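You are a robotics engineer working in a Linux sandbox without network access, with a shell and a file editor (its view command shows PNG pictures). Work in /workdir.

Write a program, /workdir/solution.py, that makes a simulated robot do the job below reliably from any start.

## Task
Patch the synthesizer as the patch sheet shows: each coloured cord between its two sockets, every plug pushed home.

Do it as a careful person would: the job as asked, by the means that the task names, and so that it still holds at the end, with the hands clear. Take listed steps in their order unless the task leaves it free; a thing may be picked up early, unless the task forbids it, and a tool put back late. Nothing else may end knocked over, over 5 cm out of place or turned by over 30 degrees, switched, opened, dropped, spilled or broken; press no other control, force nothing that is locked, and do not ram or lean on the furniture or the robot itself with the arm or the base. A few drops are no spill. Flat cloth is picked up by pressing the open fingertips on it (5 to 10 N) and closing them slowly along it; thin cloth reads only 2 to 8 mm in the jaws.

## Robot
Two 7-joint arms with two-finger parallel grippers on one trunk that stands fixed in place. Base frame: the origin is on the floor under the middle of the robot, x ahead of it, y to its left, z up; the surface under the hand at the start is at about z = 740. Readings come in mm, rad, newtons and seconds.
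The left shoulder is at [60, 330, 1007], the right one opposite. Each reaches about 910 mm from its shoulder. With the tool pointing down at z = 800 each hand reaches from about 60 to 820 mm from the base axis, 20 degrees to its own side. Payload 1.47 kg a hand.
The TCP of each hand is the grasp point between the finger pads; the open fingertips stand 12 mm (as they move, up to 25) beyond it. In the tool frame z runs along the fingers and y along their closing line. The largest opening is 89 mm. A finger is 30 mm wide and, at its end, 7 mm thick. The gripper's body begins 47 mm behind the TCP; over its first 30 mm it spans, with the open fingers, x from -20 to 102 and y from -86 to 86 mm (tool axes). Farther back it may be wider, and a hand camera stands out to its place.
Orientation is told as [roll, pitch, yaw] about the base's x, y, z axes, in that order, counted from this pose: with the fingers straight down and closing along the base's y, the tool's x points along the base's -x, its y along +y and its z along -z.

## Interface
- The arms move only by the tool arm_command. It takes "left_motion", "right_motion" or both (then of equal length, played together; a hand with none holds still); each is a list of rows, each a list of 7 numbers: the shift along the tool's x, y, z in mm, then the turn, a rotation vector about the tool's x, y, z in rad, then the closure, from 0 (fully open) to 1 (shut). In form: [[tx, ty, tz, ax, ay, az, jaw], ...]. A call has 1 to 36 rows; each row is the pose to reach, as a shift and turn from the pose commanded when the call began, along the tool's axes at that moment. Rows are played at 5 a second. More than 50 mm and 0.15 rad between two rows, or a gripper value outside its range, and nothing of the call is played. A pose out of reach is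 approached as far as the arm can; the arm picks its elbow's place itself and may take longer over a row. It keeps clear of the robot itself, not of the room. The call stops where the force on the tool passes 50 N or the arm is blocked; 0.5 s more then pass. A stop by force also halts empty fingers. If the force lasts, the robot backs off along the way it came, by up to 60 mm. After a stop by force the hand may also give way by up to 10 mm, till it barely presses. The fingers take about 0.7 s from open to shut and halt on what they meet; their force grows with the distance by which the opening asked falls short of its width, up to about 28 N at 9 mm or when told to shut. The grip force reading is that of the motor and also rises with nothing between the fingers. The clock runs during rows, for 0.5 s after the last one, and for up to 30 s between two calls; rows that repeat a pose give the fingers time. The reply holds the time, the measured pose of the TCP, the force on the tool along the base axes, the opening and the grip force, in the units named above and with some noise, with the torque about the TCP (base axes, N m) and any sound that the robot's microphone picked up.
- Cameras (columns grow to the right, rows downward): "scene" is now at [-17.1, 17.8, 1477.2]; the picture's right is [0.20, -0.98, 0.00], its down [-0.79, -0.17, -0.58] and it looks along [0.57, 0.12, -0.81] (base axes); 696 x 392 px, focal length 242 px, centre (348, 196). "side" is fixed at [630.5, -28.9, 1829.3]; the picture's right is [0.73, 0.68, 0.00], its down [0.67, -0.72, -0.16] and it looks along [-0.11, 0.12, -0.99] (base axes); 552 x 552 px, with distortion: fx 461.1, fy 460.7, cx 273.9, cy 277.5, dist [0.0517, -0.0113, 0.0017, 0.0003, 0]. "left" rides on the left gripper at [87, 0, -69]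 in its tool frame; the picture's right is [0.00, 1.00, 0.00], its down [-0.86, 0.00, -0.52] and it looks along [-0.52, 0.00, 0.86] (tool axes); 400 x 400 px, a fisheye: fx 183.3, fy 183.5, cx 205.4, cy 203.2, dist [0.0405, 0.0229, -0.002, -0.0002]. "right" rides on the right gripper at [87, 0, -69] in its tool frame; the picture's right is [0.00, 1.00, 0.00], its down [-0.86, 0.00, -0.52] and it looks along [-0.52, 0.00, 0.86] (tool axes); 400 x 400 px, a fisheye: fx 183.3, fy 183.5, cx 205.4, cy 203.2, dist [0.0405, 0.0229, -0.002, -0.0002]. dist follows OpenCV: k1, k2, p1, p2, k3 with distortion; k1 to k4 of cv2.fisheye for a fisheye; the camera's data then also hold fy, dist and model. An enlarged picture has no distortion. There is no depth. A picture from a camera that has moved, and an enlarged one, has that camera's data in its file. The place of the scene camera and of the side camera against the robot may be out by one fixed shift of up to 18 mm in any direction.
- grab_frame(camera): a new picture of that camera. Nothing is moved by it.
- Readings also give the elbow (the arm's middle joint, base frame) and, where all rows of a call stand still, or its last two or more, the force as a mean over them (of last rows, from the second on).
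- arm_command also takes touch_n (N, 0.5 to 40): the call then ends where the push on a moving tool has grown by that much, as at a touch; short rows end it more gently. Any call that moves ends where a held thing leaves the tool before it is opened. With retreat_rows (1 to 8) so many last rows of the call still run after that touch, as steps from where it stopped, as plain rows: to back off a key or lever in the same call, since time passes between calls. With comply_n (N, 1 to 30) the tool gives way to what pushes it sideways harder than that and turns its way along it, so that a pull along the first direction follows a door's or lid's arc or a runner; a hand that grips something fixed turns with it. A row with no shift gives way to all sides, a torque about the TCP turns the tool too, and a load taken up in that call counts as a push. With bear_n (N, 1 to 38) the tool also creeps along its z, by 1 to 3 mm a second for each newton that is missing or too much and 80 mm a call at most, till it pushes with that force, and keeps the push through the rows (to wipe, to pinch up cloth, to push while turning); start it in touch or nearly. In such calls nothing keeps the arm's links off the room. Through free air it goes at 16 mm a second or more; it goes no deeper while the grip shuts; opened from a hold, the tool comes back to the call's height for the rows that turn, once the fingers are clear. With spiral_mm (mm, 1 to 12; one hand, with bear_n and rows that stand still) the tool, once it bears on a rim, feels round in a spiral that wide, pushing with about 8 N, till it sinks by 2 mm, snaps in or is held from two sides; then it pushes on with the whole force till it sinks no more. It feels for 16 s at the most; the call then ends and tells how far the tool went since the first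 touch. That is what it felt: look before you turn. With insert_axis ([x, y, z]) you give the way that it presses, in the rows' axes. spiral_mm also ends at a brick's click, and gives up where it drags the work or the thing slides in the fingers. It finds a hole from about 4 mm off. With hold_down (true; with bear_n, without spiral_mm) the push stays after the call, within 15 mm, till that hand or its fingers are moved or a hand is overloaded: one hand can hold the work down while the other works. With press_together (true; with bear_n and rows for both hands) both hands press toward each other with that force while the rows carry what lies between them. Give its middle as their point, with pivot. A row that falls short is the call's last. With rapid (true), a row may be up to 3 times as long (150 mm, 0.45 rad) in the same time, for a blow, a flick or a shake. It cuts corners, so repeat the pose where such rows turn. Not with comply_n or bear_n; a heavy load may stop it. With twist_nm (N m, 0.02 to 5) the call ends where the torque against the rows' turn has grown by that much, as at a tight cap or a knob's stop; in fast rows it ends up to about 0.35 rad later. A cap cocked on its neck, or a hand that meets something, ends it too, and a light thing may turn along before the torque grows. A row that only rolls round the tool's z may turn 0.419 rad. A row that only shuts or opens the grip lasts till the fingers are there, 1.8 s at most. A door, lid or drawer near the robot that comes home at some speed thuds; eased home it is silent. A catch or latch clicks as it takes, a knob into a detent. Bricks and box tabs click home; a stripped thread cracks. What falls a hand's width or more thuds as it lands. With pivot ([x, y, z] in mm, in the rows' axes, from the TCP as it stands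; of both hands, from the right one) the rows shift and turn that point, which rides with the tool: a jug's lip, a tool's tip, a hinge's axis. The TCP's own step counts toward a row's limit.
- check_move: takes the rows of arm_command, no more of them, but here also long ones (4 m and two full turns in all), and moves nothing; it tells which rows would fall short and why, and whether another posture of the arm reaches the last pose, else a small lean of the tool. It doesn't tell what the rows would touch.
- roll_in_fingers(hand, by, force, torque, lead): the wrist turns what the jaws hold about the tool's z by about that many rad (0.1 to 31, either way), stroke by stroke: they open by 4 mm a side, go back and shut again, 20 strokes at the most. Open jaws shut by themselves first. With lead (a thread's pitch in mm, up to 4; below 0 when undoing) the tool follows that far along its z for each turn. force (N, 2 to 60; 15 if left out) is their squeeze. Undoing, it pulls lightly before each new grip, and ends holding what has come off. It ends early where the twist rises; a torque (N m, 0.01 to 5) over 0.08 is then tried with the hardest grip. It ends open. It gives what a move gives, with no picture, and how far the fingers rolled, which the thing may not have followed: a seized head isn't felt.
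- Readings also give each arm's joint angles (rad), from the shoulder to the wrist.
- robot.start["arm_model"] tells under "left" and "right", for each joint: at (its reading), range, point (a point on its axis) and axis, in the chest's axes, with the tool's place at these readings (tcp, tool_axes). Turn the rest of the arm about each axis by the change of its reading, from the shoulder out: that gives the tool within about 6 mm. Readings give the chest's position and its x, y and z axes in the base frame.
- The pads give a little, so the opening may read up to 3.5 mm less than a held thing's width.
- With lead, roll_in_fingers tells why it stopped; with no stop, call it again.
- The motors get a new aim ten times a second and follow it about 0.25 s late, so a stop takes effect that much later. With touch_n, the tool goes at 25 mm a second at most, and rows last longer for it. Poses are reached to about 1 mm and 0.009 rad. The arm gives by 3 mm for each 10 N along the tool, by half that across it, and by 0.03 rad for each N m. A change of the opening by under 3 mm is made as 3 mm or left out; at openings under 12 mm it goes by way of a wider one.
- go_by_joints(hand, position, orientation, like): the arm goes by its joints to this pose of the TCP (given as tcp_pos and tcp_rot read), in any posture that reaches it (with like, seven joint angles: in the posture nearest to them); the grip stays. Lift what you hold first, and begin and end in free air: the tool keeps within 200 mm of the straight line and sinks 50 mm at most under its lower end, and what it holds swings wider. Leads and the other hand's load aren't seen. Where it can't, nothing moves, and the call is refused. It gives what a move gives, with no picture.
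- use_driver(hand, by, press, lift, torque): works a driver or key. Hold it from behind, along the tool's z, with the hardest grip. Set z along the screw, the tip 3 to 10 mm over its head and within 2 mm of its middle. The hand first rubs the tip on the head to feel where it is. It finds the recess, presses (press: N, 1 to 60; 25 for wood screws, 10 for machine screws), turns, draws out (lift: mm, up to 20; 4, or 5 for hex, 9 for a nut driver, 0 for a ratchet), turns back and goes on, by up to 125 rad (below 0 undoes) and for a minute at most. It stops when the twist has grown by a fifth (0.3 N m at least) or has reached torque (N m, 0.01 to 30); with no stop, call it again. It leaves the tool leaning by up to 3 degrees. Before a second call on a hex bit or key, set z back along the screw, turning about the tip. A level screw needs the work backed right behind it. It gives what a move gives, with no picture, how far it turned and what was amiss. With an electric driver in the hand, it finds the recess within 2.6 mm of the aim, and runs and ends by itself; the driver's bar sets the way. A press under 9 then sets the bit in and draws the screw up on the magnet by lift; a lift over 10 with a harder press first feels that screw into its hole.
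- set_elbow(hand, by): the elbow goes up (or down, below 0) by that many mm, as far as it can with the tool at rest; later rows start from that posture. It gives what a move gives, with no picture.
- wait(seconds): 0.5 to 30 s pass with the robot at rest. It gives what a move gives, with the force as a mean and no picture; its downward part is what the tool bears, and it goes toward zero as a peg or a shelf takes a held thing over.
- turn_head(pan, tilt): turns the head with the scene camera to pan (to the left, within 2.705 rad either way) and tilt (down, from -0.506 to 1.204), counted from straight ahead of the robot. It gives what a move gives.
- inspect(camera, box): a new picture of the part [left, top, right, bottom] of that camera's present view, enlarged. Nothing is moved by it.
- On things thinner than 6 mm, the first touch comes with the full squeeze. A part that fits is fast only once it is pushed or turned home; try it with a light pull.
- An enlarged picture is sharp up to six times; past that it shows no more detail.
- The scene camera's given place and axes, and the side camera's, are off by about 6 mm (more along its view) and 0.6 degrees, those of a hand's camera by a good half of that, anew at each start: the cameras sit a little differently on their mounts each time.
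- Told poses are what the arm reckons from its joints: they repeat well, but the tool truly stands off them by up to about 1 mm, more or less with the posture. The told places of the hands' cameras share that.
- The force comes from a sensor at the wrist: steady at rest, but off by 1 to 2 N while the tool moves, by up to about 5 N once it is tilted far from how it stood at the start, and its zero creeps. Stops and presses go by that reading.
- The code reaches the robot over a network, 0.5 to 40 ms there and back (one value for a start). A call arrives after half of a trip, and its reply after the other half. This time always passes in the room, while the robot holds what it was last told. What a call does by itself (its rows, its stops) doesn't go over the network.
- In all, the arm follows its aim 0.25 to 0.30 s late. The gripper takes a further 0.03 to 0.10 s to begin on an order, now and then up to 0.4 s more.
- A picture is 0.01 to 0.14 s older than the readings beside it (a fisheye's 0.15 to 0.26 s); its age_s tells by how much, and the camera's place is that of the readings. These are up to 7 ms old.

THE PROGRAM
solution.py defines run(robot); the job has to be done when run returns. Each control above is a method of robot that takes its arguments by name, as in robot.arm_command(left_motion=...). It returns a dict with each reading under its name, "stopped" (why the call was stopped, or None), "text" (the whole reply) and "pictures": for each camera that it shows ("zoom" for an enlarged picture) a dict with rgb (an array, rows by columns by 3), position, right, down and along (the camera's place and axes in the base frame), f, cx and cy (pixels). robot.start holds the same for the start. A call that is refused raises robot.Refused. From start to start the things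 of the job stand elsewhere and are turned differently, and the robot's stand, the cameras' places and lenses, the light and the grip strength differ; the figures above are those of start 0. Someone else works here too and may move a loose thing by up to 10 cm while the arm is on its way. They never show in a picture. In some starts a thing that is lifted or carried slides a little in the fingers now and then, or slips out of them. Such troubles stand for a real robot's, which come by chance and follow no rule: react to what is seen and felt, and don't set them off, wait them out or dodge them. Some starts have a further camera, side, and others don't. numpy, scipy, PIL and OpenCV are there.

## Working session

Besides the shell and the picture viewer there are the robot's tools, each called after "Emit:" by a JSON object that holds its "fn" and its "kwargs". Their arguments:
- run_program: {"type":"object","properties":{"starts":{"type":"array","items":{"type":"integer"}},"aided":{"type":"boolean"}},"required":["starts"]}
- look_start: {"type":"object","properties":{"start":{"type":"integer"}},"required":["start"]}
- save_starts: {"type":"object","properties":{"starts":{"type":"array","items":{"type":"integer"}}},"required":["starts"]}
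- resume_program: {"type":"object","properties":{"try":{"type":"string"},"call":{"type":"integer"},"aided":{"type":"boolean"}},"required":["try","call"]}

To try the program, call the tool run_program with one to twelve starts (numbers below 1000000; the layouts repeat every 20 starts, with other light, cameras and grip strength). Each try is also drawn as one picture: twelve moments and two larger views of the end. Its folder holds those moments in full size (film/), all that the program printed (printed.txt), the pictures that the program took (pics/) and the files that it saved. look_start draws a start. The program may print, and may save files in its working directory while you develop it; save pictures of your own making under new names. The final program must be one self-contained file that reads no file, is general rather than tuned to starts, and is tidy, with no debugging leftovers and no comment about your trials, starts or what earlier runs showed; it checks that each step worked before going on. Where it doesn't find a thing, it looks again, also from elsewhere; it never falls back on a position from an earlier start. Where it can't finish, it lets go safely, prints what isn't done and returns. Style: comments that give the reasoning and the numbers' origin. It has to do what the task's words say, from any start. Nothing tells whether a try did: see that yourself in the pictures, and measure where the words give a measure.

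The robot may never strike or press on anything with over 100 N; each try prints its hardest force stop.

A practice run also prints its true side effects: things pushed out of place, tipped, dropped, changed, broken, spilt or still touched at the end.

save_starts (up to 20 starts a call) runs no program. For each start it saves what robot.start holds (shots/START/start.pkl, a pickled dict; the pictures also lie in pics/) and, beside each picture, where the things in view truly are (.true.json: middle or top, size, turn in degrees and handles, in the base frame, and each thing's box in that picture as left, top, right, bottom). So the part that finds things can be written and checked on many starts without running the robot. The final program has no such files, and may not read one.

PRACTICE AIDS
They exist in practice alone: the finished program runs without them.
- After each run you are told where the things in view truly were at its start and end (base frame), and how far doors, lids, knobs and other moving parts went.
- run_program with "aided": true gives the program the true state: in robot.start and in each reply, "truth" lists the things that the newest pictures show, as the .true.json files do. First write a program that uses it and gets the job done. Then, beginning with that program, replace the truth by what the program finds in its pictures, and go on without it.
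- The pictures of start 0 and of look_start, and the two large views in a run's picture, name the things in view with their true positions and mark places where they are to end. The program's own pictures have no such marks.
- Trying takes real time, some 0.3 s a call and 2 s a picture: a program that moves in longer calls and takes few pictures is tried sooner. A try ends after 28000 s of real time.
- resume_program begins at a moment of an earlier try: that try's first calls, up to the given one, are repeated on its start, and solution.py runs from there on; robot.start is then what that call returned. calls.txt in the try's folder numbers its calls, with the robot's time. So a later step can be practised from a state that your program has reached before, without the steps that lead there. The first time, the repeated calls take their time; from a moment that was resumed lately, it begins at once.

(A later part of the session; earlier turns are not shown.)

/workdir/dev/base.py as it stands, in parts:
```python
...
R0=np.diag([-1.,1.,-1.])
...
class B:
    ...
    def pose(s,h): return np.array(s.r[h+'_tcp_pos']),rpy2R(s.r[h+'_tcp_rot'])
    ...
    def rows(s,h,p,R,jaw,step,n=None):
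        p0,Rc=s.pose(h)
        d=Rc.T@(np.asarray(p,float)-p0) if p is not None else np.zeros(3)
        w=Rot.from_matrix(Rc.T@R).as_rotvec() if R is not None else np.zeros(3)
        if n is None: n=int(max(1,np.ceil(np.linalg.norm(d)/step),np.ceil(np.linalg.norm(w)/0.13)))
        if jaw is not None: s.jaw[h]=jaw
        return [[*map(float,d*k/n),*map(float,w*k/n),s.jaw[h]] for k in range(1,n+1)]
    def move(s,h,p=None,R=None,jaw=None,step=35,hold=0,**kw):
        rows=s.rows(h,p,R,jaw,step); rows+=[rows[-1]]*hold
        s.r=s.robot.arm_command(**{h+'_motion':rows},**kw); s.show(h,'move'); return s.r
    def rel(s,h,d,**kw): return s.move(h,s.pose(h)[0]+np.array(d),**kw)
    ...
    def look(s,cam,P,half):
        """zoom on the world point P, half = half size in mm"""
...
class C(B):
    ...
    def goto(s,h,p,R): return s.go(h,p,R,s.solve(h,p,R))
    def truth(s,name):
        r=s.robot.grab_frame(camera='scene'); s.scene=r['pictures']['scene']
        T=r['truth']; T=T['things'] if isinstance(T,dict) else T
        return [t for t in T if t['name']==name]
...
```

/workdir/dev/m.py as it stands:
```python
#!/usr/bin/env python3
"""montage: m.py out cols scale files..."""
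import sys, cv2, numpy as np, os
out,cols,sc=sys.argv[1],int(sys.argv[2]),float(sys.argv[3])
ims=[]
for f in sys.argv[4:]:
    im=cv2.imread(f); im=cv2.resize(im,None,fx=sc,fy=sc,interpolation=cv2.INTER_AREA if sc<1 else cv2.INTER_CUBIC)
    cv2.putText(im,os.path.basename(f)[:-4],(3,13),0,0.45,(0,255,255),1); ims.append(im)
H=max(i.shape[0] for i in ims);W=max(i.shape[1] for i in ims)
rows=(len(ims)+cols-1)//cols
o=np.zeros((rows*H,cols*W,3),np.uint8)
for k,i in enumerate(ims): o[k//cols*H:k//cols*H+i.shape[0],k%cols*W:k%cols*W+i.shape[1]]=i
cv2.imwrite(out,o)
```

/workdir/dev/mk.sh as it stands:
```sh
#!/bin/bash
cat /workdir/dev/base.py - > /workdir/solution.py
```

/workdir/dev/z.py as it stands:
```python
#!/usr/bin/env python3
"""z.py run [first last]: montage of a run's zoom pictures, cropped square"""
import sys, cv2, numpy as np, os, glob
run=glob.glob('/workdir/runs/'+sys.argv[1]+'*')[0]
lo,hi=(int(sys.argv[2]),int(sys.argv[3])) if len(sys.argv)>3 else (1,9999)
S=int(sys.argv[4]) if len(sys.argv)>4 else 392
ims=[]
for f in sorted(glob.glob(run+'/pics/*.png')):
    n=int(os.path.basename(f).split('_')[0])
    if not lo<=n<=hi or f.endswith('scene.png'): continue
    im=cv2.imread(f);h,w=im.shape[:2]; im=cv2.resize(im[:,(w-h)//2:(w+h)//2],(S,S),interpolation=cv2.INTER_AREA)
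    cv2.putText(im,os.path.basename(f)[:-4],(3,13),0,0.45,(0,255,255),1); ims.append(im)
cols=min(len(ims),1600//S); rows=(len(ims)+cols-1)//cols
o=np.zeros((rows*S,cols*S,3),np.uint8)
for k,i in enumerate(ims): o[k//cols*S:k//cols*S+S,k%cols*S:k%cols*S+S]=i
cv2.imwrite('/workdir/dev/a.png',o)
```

View /workdir/dev/a.png

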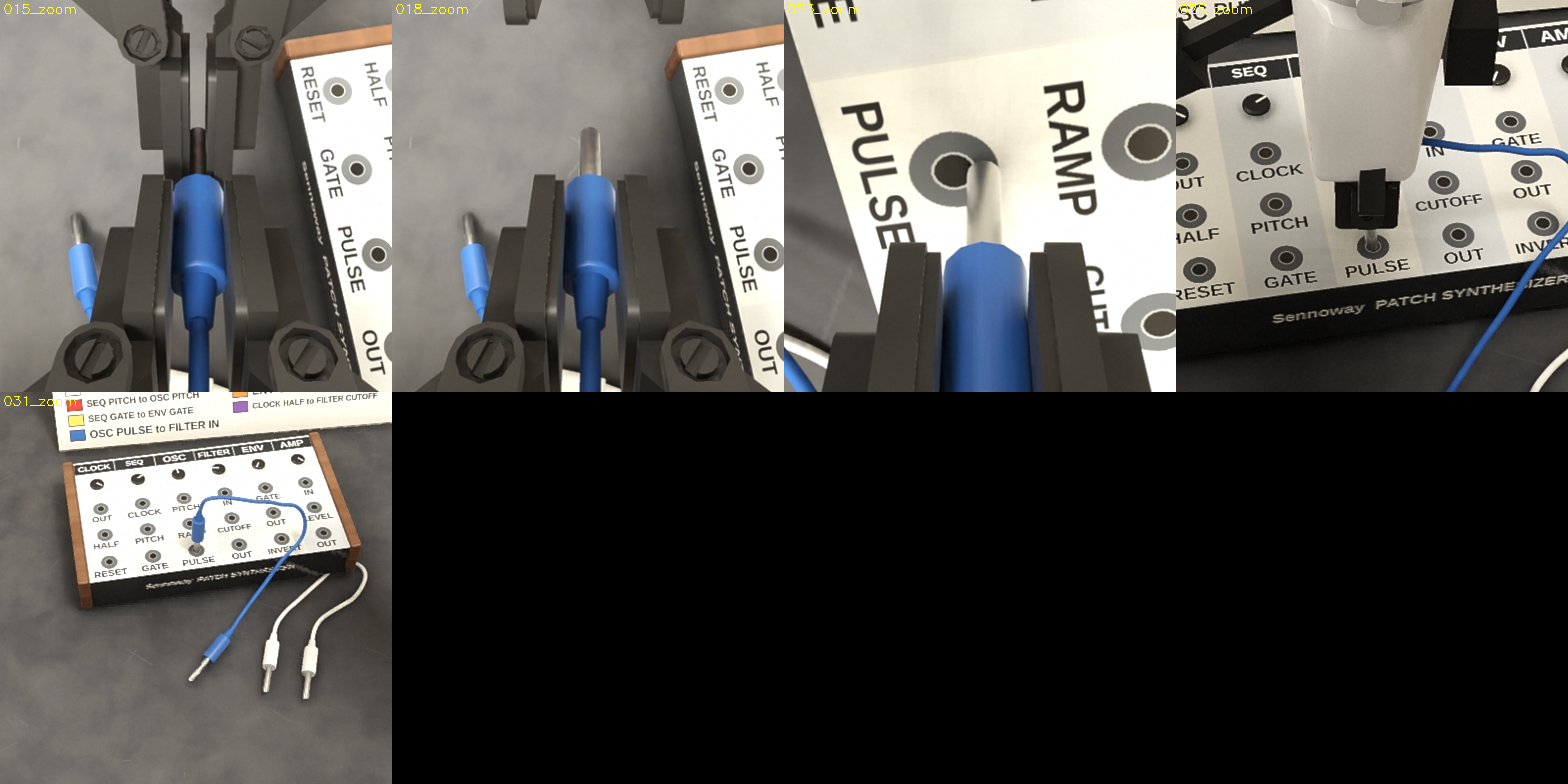

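```bash
cd /workdir; sed -n 17,26p runs/005_start1/calls.txt; grep spiral runs/005_start1/printed.txt | cut -c280-; dev/mk.sh <<'E'
def run(robot):
    b=C(robot)
    def step(d,**kw):
        b.r=robot.arm_command(right_motion=[[0,0,d,0,0,0,1]]*3,**kw); r=b.r
        print(d,r['right_tcp_pos'],r.get('right_mean force'),r['right_moment'],r['stopped'],[l for l in r['text'].split('\n') if 'sound' in l or 'click' in l or 'heard' in l])
    for i in range(20): 
        step(2)
        if i in (5,10,15,19): b.look('scene',[536,-24,800],50); b.look('right',[536,-24,800],35)
        if b.r['right_mean force'][2]>42: break
    print(b.r['text'])
    b.move('right',jaw=0.7); b.rel('right',[0,0,100]); print(b.truth('blue patch plug'))
    b.look('scene',[536,-24,800],50)
E
```

```text
17 28.3 s go_by_joints
18 29.3 s arm_command
19 29.3 s inspect
20 38.8 s arm_command
21 38.8 s inspect
22 39.8 s arm_command
23 41.2 s arm_command
24 44.0 s go_by_joints
25 44.0 s inspect
26 44.1 s grab_frame
the measured one {'the right tool went since the first touch': [-5.4, 4.0, -9.0], 'stopped in row 2 (right hand)': 'it sank and bears again, or is held from two sides; the commanded pose is now the measured one'}
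```

Emit:
{"fn": "resume_program", "kwargs": {"try": "005_start1", "call": 20, "aided": true}}

```text
start 1: the program ran to its end; ended at 66 s after 33 calls; force stops 0; side effects: none; picture: runs/006_start1/film.png
truly, at the start (base frame, mm): white patch cord middle [508.0, -161.0, 743.0]; white patch plug middle [424.0, -96.0, 747.0], turned -101.0 degrees; white patch plug middle [417.0, -135.0, 747.0], turned -101.0 degrees; red patch cord middle [533.0, 329.0, 743.0]; red patch plug middle [432.0, 301.0, 747.0], turned -63.0 degrees; red patch plug middle [450.0, 265.0, 747.0], turned -63.0 degrees; yellow patch cord middle [684.0, -439.0, 743.0]; yellow patch plug middle [581.0, -424.0, 747.0], turned -87.0 degrees; yellow patch plug middle [582.0, -464.0, 747.0], turned -88.0 degrees; blue patch cord middle [512.0, 139.0, 743.0]; blue patch plug middle [409.0, 159.0, 747.0], turned -90.0 degrees; blue patch plug middle [409.0, 119.0, 747.0], turned -90.0 degrees; green patch cord middle [697.0, 505.0, 743.0]; green patch plug middle [598.0, 470.0, 747.0], turned -59.0 degrees; green patch plug middle [619.0, 436.0, 747.0], turned -59.0 degrees; orange patch cord middle [530.0, -364.0, 743.0]
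truly, at the end (base frame, mm): white patch cord middle [508.0, -161.0, 743.0]; white patch plug middle [424.0, -96.0, 747.0], turned -101.0 degrees; white patch plug middle [417.0, -135.0, 747.0], turned -101.0 degrees; red patch cord middle [533.0, 329.0, 743.0]; red patch plug middle [432.0, 301.0, 747.0], turned -63.0 degrees; red patch plug middle [450.0, 265.0, 747.0], turned -63.0 degrees; yellow patch cord middle [684.0, -439.0, 743.0]; yellow patch plug middle [581.0, -424.0, 747.0], turned -87.0 degrees; yellow patch plug middle [582.0, -464.0, 747.0], turned -88.0 degrees; blue patch cord middle [526.0, -87.0, 816.0]; blue patch plug middle [536.0, -24.0, 816.0], turned -158.0 degrees; blue patch plug middle [433.0, -36.0, 747.0], turned -115.0 degrees; green patch cord middle [697.0, 505.0, 743.0]; green patch plug middle [598.0, 470.0, 747.0], turned -59.0 degrees; green patch plug middle [619.0, 436.0, 747.0], turned -59.0 degrees; orange patch cord middle [530.0, -364.0, 743.0]
] [-11.82, -7.39, 26.96] [-0.17, 0.49, -0.01] None []
2 [537.6, -18.2, 843.9] [-11.96, -7.3, 27.31] [-0.17, 0.5, -0.02] None []
2 [537.3, -17.4, 842.0] [-12.27, -7.23, 27.86] [-0.16, 0.52, -0.05] None []
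2 [537.4, -17.3, 841.1] [-12.94, -6.91, 29.31] [-0.2, 0.54, -0.04] None []
2 [537.2, -16.9, 838.7] [-12.42, -6.23, 28.65] [-0.18, 0.57, -0.07] None []
2 [537.3, -16.6, 838.1] [-13.08, -5.88, 30.58] [-0.21, 0.58, -0.08] None []
2 [537.1, -16.1, 835.3] [-12.42, -5.06, 29.53] [-0.18, 0.57, -0.08] None []
2 [537.0, -15.9, 834.4] [-12.63, -5.51, 30.52] [-0.22, 0.59, -0.08] None []
2 [537.2, -15.6, 833.2] [-13.22, -5.79, 32.0] [-0.22, 0.65, -0.09] None []
2 [537.2, -15.7, 833.2] [-14.57, -5.69, 35.32] [-0.27, 0.71, -0.11] None []
2 [537.2, -15.6, 833.0] [-16.08, -6.56, 38.47] [-0.27, 0.75, -0.09] None []
2 [537.2, -15.4, 830.0] [-15.72, -5.74, 37.51] [-0.25, 0.67, -0.1] None []
2 [537.1, -15.0, 828.8] [-16.39, -6.3, 38.54] [-0.27, 0.68, -0.11] None []
t: 62.6
left_tcp_pos: [398.9, 299.8, 980.7]
left_tcp_rot: [-0.004, 0.0, 0.002]
left_contact_force: [-0.2, -0.3, 0.3]
left_mean force: [-0.1, -0.22, 0.33]
left_moment: [0.03, -0.02, 0.01]
left_gripper_width: 26.8
left_finger_force: 0.1
left_joint angles: [0.754, -0.541, -0.572, 2.423, -0.3, 1.204, -2.779]
left_elbow: [-2.9, 428.0, 1280.8]
right_tcp_pos: [537.1, -15.0, 828.8]
right_tcp_rot: [-0.004, 0.012, -1.567]
right_contact_force: [-16.4, -6.3, 38.6]
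right_mean force: [-16.39, -6.3, 38.54]
right_moment: [-0.27, 0.68, -0.11]
right_gripper_width: 13.2
right_finger_force: 28.0
right_joint angles: [0.925, 0.532, -0.4, 1.778, 0.274, 0.883, -1.175]
right_elbow: [191.0, -190.1, 1235.2]
right joints allow a turn about the tool's z of: [4.712, -2.618]
chest position: [-1.0, -0.2, 1007.0]
chest axes: [[1.0, 0.0, 0.0011], [0.0, 1.0, 0.0001], [-0.0011, -0.0001, 1.0]]
head pan, tilt: [-0.002, 0.941]
move right 64.6 [536.9, -15.2, 828.6] [-0.009, 0.012, -1.568] F [0.1, 0.2, 0.2] M [-0.03, 0.0, 0.01] w 26.8 0.1 q [0.92, 0.531, -0.393, 1.778, 0.272, 0.885, -1.173] None {}
move right 65.7 [535.4, -17.9, 905.3] [0.0, 0.004, -1.567] F [0.1, 0.2, -0.1] M [-0.02, 0.02, 0.0] w 26.8 0.0 q [0.934, 0.412, -0.415, 1.719, 0.19, 1.049, -1.119] None {}
[{'name': 'blue patch plug', 'centre': [536.0, -24.0, 816.0], 'size': [14.0, 14.0, 70.0], 'yaw': -158.0, 'tilt': 2, 'foot_top_z': [781.0, 851.0]}, {'name': 'blue patch plug', 'centre': [433.0, -36.0, 747.0], 'size': [14.0, 14.0, 70.0], 'yaw': -115.0, 'tilt': 82, 'foot_top_z': [734.0, 761.0]}]
```

```bash
cd /workdir; head -9 runs/006_start1/printed.txt; dev/z.py 006 24 99
```

```text
2 [536.6, -18.4, 846.2] [-2.47, -1.33, 4.8] [-0.02, 0.13, 0.02] None []
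2 [536.6, -18.4, 846.2] [-2.76, -1.93, 7.69] [-0.08, 0.15, 0.0] None []
2 [536.6, -18.4, 846.2] [-3.98, -2.73, 10.93] [-0.12, 0.23, -0.01] None []
2 [536.7, -18.4, 846.2] [-5.34, -3.6, 14.27] [-0.16, 0.31, 0.01] None []
2 [537.1, -18.5, 846.0] [-6.54, -4.36, 17.5] [-0.22, 0.35, 0.01] None []
2 [537.4, -18.4, 845.9] [-8.22, -5.38, 20.91] [-0.24, 0.41, 0.0] None []
2 [537.5, -18.4, 845.9] [-10.57, -6.72, 24.54] [-0.23, 0.44, 0.0] None []
2 [537.3, -18.3, 845.3] [-11.82, -7.39, 26.96] [-0.17, 0.49, -0.01] None []
2 [537.6, -18.2, 843.9] [-11.96, -7.3, 27.31] [-0.17, 0.5, -0.02] None []
```

View /workdir/dev/a.png

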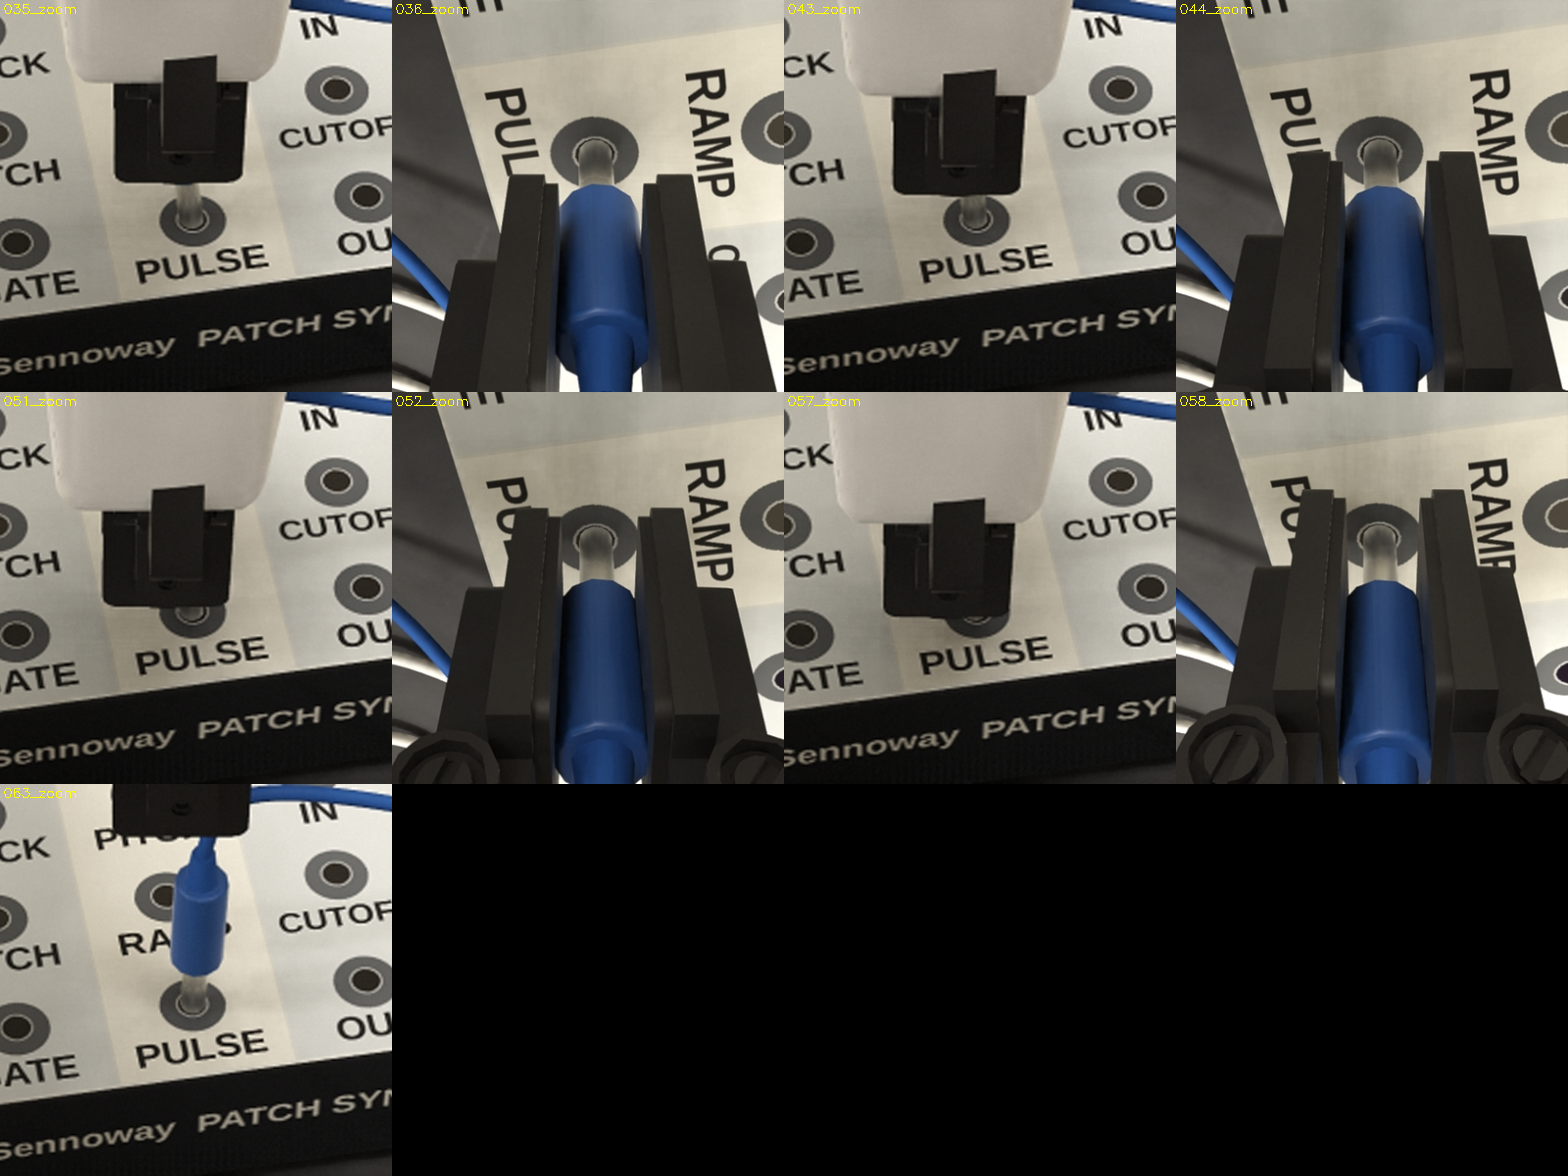

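```bash
cd /workdir; dev/mk.sh <<'E'
def run(robot):
    b=C(robot)
    def step(rows,**kw):
        b.r=robot.arm_command(right_motion=rows,**kw); r=b.r
        print(r['t'],rows[-1][:3],kw,r['right_tcp_pos'],r['right_tcp_rot'],r['right_contact_force'],r['right_moment'],r['stopped'],[l for l in r['text'].split('\n') if 'sound' in l or 'click' in l or 'heard' in l])
    # manual force balancing
    for i in range(16):
        p,R=b.pose('right'); F=R.T@np.array(b.r['right_contact_force'])
        step([[float(F[0]*.15+0),float(F[1]*.15),2,0,0,0,1]]*2)
        if b.r['right_contact_force'][2]>30: break
    b.look('scene',[536,-24,800],50); b.look('right',[536,-24,800],35)
    b.move('right',jaw=0.7); b.rel('right',[0,0,100]); print(b.truth('blue patch plug'))
    b.look('scene',[536,-24,800],50)
E
```

```text
(no output)
```

Emit:
{"fn": "resume_program", "kwargs": {"try": "005_start1", "call": 20, "aided": true}}

```text
start 1: the program ran to its end; ended at 52 s after 18 calls; force stops 0; side effects: none; picture: runs/007_start1/film.png
truly, at the start (base frame, mm): white patch cord middle [508.0, -161.0, 743.0]; white patch plug middle [424.0, -96.0, 747.0], turned -101.0 degrees; white patch plug middle [417.0, -135.0, 747.0], turned -101.0 degrees; red patch cord middle [533.0, 329.0, 743.0]; red patch plug middle [432.0, 301.0, 747.0], turned -63.0 degrees; red patch plug middle [450.0, 265.0, 747.0], turned -63.0 degrees; yellow patch cord middle [684.0, -439.0, 743.0]; yellow patch plug middle [581.0, -424.0, 747.0], turned -87.0 degrees; yellow patch plug middle [582.0, -464.0, 747.0], turned -88.0 degrees; blue patch cord middle [512.0, 139.0, 743.0]; blue patch plug middle [409.0, 159.0, 747.0], turned -90.0 degrees; blue patch plug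 middle [409.0, 119.0, 747.0], turned -90.0 degrees; green patch cord middle [697.0, 505.0, 743.0]; green patch plug middle [598.0, 470.0, 747.0], turned -59.0 degrees; green patch plug middle [619.0, 436.0, 747.0], turned -59.0 degrees; orange patch cord middle [530.0, -364.0, 743.0]
truly, at the end (base frame, mm): white patch cord middle [508.0, -161.0, 743.0]; white patch plug middle [424.0, -96.0, 747.0], turned -101.0 degrees; white patch plug middle [417.0, -135.0, 747.0], turned -101.0 degrees; red patch cord middle [533.0, 329.0, 743.0]; red patch plug middle [432.0, 301.0, 747.0], turned -63.0 degrees; red patch plug middle [450.0, 265.0, 747.0], turned -63.0 degrees; yellow patch cord middle [684.0, -439.0, 743.0]; yellow patch plug middle [581.0, -424.0, 747.0], turned -87.0 degrees; yellow patch plug middle [582.0, -464.0, 747.0], turned -88.0 degrees; blue patch cord middle [526.0, -88.0, 816.0]; blue patch plug middle [536.0, -24.0, 816.0], turned -162.0 degrees; blue patch plug middle [433.0, -37.0, 747.0], turned -114.0 degrees; green patch cord middle [697.0, 505.0, 743.0]; green patch plug middle [598.0, 470.0, 747.0], turned -59.0 degrees; green patch plug middle [619.0, 436.0, 747.0], turned -59.0 degrees; orange patch cord middle [530.0, -364.0, 743.0]
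39.7 [-0.014843528670790203, 0.030047800304361365, 2] {} [536.6, -18.4, 846.2] [-0.002, 0.003, -1.566] [-2.4, -1.4, 4.8] [-0.04, 0.14, 0.02] None []
40.7 [-0.20610997950152327, -0.3624436040947557, 2] {} [536.6, -18.4, 846.2] [0.0, 0.003, -1.566] [-2.8, -1.8, 7.7] [-0.08, 0.17, -0.01] None []
41.7 [-0.264516244111822, -0.42129017228101356, 2] {} [536.6, -18.4, 846.2] [-0.002, 0.003, -1.566] [-3.9, -2.7, 11.0] [-0.11, 0.22, 0.01] None []
42.7 [-0.3972376987034656, -0.5902369982380582, 2] {} [536.5, -18.6, 846.1] [0.002, 0.007, -1.566] [-3.8, -2.3, 13.0] [-0.08, 0.2, -0.01] None []
43.6 [-0.32860386198378105, -0.5677423332844174, 2] {} [536.5, -18.6, 846.1] [0.002, 0.007, -1.566] [-4.8, -2.9, 16.4] [-0.13, 0.28, 0.01] None []
44.6 [-0.4143112223268593, -0.7171507505957668, 2] {} [536.5, -18.6, 846.0] [0.003, 0.007, -1.567] [-4.8, -3.6, 19.2] [-0.15, 0.29, -0.02] None []
45.6 [-0.5170897617674055, -0.7133905162269865, 2] {} [536.3, -18.8, 845.9] [0.007, 0.01, -1.567] [-4.3, -2.9, 20.9] [-0.11, 0.23, -0.02] None []
46.6 [-0.4011771357371681, -0.624656906336683, 2] {} [536.4, -18.8, 845.9] [0.007, 0.01, -1.565] [-5.5, -3.7, 24.1] [-0.14, 0.28, -0.01] None []
47.6 [-0.5140318262070771, -0.8028407518055939, 2] {} [536.3, -18.9, 845.8] [0.01, 0.012, -1.567] [-5.2, -4.1, 26.8] [-0.15, 0.28, -0.01] None []
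48.5 [-0.563751532298867, -0.7420201216973831, 2] {} [536.1, -19.2, 845.5] [0.014, 0.016, -1.567] [-4.5, -3.5, 28.8] [-0.08, 0.24, -0.02] None []
49.5 [-0.4532497813926272, -0.6163345592916568, 2] {} [536.1, -19.2, 845.5] [0.014, 0.018, -1.567] [-5.1, -3.6, 30.6] [-0.1, 0.26, -0.02] None []
move right 51.1 [537.0, -19.3, 845.3] [0.012, 0.017, -1.566] F [-0.2, 0.1, 0.0] M [-0.01, -0.03, 0.0] w 26.4 0.0 q [0.937, 0.485, -0.414, 1.805, 0.255, 0.883, -1.168] None {}
move right 52.2 [531.5, -21.9, 924.3] [0.005, 0.009, -1.566] F [-0.1, -0.1, -0.1] M [0.02, -0.01, 0.01] w 26.4 0.1 q [0.948, 0.368, -0.429, 1.726, 0.176, 1.077, -1.114] None {}
[{'name': 'blue patch plug', 'centre': [536.0, -24.0, 816.0], 'size': [14.0, 14.0, 70.0], 'yaw': -162.0, 'tilt': 2, 'foot_top_z': [780.0, 851.0]}, {'name': 'blue patch plug', 'centre': [433.0, -37.0, 747.0], 'size': [14.0, 14.0, 70.0], 'yaw': -114.0, 'tilt': 82, 'foot_top_z': [734.0, 761.0]}]
```

```bash
cd /workdir; dev/mk.sh <<'E'
def run(robot):
    b=C(robot)
    def step(rows,**kw):
        b.r=robot.arm_command(right_motion=rows,**kw); r=b.r
        print(r['t'],np.array(rows[-1][:6]),kw,r['right_tcp_pos'],r['right_tcp_rot'],r['right_contact_force'],r['right_moment'],r['stopped'],[l for l in r['text'].split('\n') if 'sound' in l or 'click' in l or 'heard' in l])
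    def tilt(ax,ay):
        step([[0,0,0,ax*k/3,ay*k/3,0,1] for k in (1,2,3,3,3,3)],bear_n=20,pivot=[0,0,58])
    t=0.04
    for ax,ay in ((0,0),(t,0),(t,0),(-2*t,0),(-t,0),(-t,0),(2*t,0),(0,t),(0,t),(0,-2*t),(0,-t),(0,-t),(0,2*t)):
        tilt(ax,ay)
    b.look('scene',[536,-24,800],50); b.look('right',[536,-24,800],35)
    print(b.truth('blue patch plug'))
E
```

```text
(no output)
```

Emit:
{"fn": "resume_program", "kwargs": {"try": "005_start1", "call": 20, "aided": true}}

```text
start 1: the program ran to its end; ended at 62 s after 17 calls; force stops 0; side effects: pat blue lead a is still touched; picture: runs/008_start1/film.png
truly, at the start (base frame, mm): white patch cord middle [508.0, -161.0, 743.0]; white patch plug middle [424.0, -96.0, 747.0], turned -101.0 degrees; white patch plug middle [417.0, -135.0, 747.0], turned -101.0 degrees; red patch cord middle [533.0, 329.0, 743.0]; red patch plug middle [432.0, 301.0, 747.0], turned -63.0 degrees; red patch plug middle [450.0, 265.0, 747.0], turned -63.0 degrees; yellow patch cord middle [684.0, -439.0, 743.0]; yellow patch plug middle [581.0, -424.0, 747.0], turned -87.0 degrees; yellow patch plug middle [582.0, -464.0, 747.0], turned -88.0 degrees; blue patch cord middle [512.0, 139.0, 743.0]; blue patch plug middle [409.0, 159.0, 747.0], turned -90.0 degrees; blue patch plug middle [409.0, 119.0, 747.0], turned -90.0 degrees; green patch cord middle [697.0, 505.0, 743.0]; green patch plug middle [598.0, 470.0, 747.0], turned -59.0 degrees; green patch plug middle [619.0, 436.0, 747.0], turned -59.0 degrees; orange patch cord middle [530.0, -364.0, 743.0]
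truly, at the end (base frame, mm): white patch cord middle [508.0, -161.0, 743.0]; white patch plug middle [424.0, -96.0, 747.0], turned -101.0 degrees; white patch plug middle [417.0, -135.0, 747.0], turned -101.0 degrees; red patch cord middle [533.0, 329.0, 743.0]; red patch plug middle [432.0, 301.0, 747.0], turned -63.0 degrees; red patch plug middle [450.0, 265.0, 747.0], turned -63.0 degrees; yellow patch cord middle [684.0, -439.0, 743.0]; yellow patch plug middle [581.0, -424.0, 747.0], turned -87.0 degrees; yellow patch plug middle [582.0, -464.0, 747.0], turned -88.0 degrees; blue patch cord middle [524.0, -89.0, 809.0]; blue patch plug middle [536.0, -23.0, 795.0], turned -176.0 degrees; blue patch plug middle [433.0, -36.0, 747.0], turned -115.0 degrees; green patch cord middle [697.0, 505.0, 743.0]; green patch plug middle [598.0, 470.0, 747.0], turned -59.0 degrees; green patch plug middle [619.0, 436.0, 747.0], turned -59.0 degrees; orange patch cord middle [530.0, -364.0, 743.0]
40.5 [0. 0. 0. 0. 0. 0.] {'bear_n': 20, 'pivot': [0, 0, 58]} [537.3, -18.4, 845.8] [-0.004, 0.003, -1.566] [-8.0, -5.2, 19.6] [-0.22, 0.4, 0.0] None []
42.3 [0.   0.   0.   0.04 0.   0.  ] {'bear_n': 20, 'pivot': [0, 0, 58]} [538.8, -19.1, 845.8] [-0.039, 0.01, -1.562] [-11.1, -6.7, 20.0] [-0.06, 0.31, 0.08] None []
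44.1 [0.   0.   0.   0.04 0.   0.  ] {'bear_n': 20, 'pivot': [0, 0, 58]} [540.9, -20.1, 845.7] [-0.078, 0.01, -1.567] [-10.5, -7.8, 20.4] [-0.11, 0.31, 0.1] None []
45.9 [ 0.    0.    0.   -0.08  0.    0.  ] {'bear_n': 20, 'pivot': [0, 0, 58]} [537.4, -18.4, 845.4] [-0.005, 0.002, -1.565] [-8.2, -5.1, 19.4] [-0.23, 0.4, -0.03] None []
47.6 [ 0.    0.    0.   -0.04  0.    0.  ] {'bear_n': 20, 'pivot': [0, 0, 58]} [535.7, -18.6, 845.2] [0.033, 0.01, -1.567] [-6.3, -5.2, 18.3] [-0.03, 0.44, -0.09] None []
49.4 [ 0.    0.    0.   -0.04  0.    0.  ] {'bear_n': 20, 'pivot': [0, 0, 58]} [533.4, -18.8, 844.8] [0.077, 0.012, -1.569] [-6.5, -5.4, 19.6] [0.04, 0.44, -0.12] None []
51.2 [0.   0.   0.   0.08 0.   0.  ] {'bear_n': 20, 'pivot': [0, 0, 58]} [537.4, -18.4, 844.5] [0.0, 0.007, -1.566] [-8.4, -4.9, 19.7] [-0.22, 0.42, -0.01] None []
53.0 [0.   0.   0.   0.   0.04 0.  ] {'bear_n': 20, 'pivot': [0, 0, 58]} [537.3, -20.4, 842.0] [-0.003, 0.051, -1.567] [-8.8, -5.5, 19.2] [-0.1, 0.33, 0.0] None []
54.8 [0.   0.   0.   0.   0.04 0.  ] {'bear_n': 20, 'pivot': [0, 0, 58]} [536.8, -22.8, 828.7] [0.0, 0.087, -1.569] [-5.6, -3.4, 12.1] [-0.18, 0.23, 0.01] None []
56.6 [ 0.    0.    0.    0.   -0.08  0.  ] {'bear_n': 20, 'pivot': [0, 0, 58]} [536.9, -20.6, 827.7] [-0.007, 0.005, -1.571] [-12.3, -10.5, 20.8] [-0.18, 0.28, 0.0] None []
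58.3 [ 0.    0.    0.    0.   -0.04  0.  ] {'bear_n': 20, 'pivot': [0, 0, 58]} [536.8, -19.7, 827.2] [-0.007, -0.04, -1.567] [-12.8, -12.4, 19.9] [-0.23, 0.25, -0.01] None []
60.1 [ 0.    0.    0.    0.   -0.04  0.  ] {'bear_n': 20, 'pivot': [0, 0, 58]} [536.8, -18.5, 827.0] [-0.002, -0.085, -1.572] [-12.2, -13.4, 21.8] [-0.28, 0.27, -0.04] None []
61.9 [0.   0.   0.   0.   0.08 0.  ] {'bear_n': 20, 'pivot': [0, 0, 58]} [536.8, -20.2, 821.9] [-0.002, -0.005, -1.571] [-10.1, -9.3, 20.1] [-0.4, 0.28, -0.02] None ['heard: snap']
[{'name': 'blue patch plug', 'centre': [536.0, -23.0, 795.0], 'size': [14.0, 14.0, 70.0], 'yaw': -176.0, 'tilt': 1, 'foot_top_z': [760.0, 830.0]}, {'name': 'blue patch plug', 'centre': [433.0, -36.0, 747.0], 'size': [14.0, 14.0, 70.0], 'yaw': -115.0, 'tilt': 82, 'foot_top_z': [734.0, 761.0]}]
```

```bash
cd /workdir
dev/mk.sh <<'E'
def run(robot):
    b=C(robot)
    robot.turn_head(pan=0,tilt=0.9)
    for h,sg in(('left',1),('right',-1)): b.goto(h,[380,sg*430,1080],R0)
    b.look('scene',[600,330,745],190); b.look('scene',[600,-330,745],190)
    b.look('scene',[600,-20,780],150); b.look('scene',[830,-20,880],200)
E
```

```text
(no output)
```

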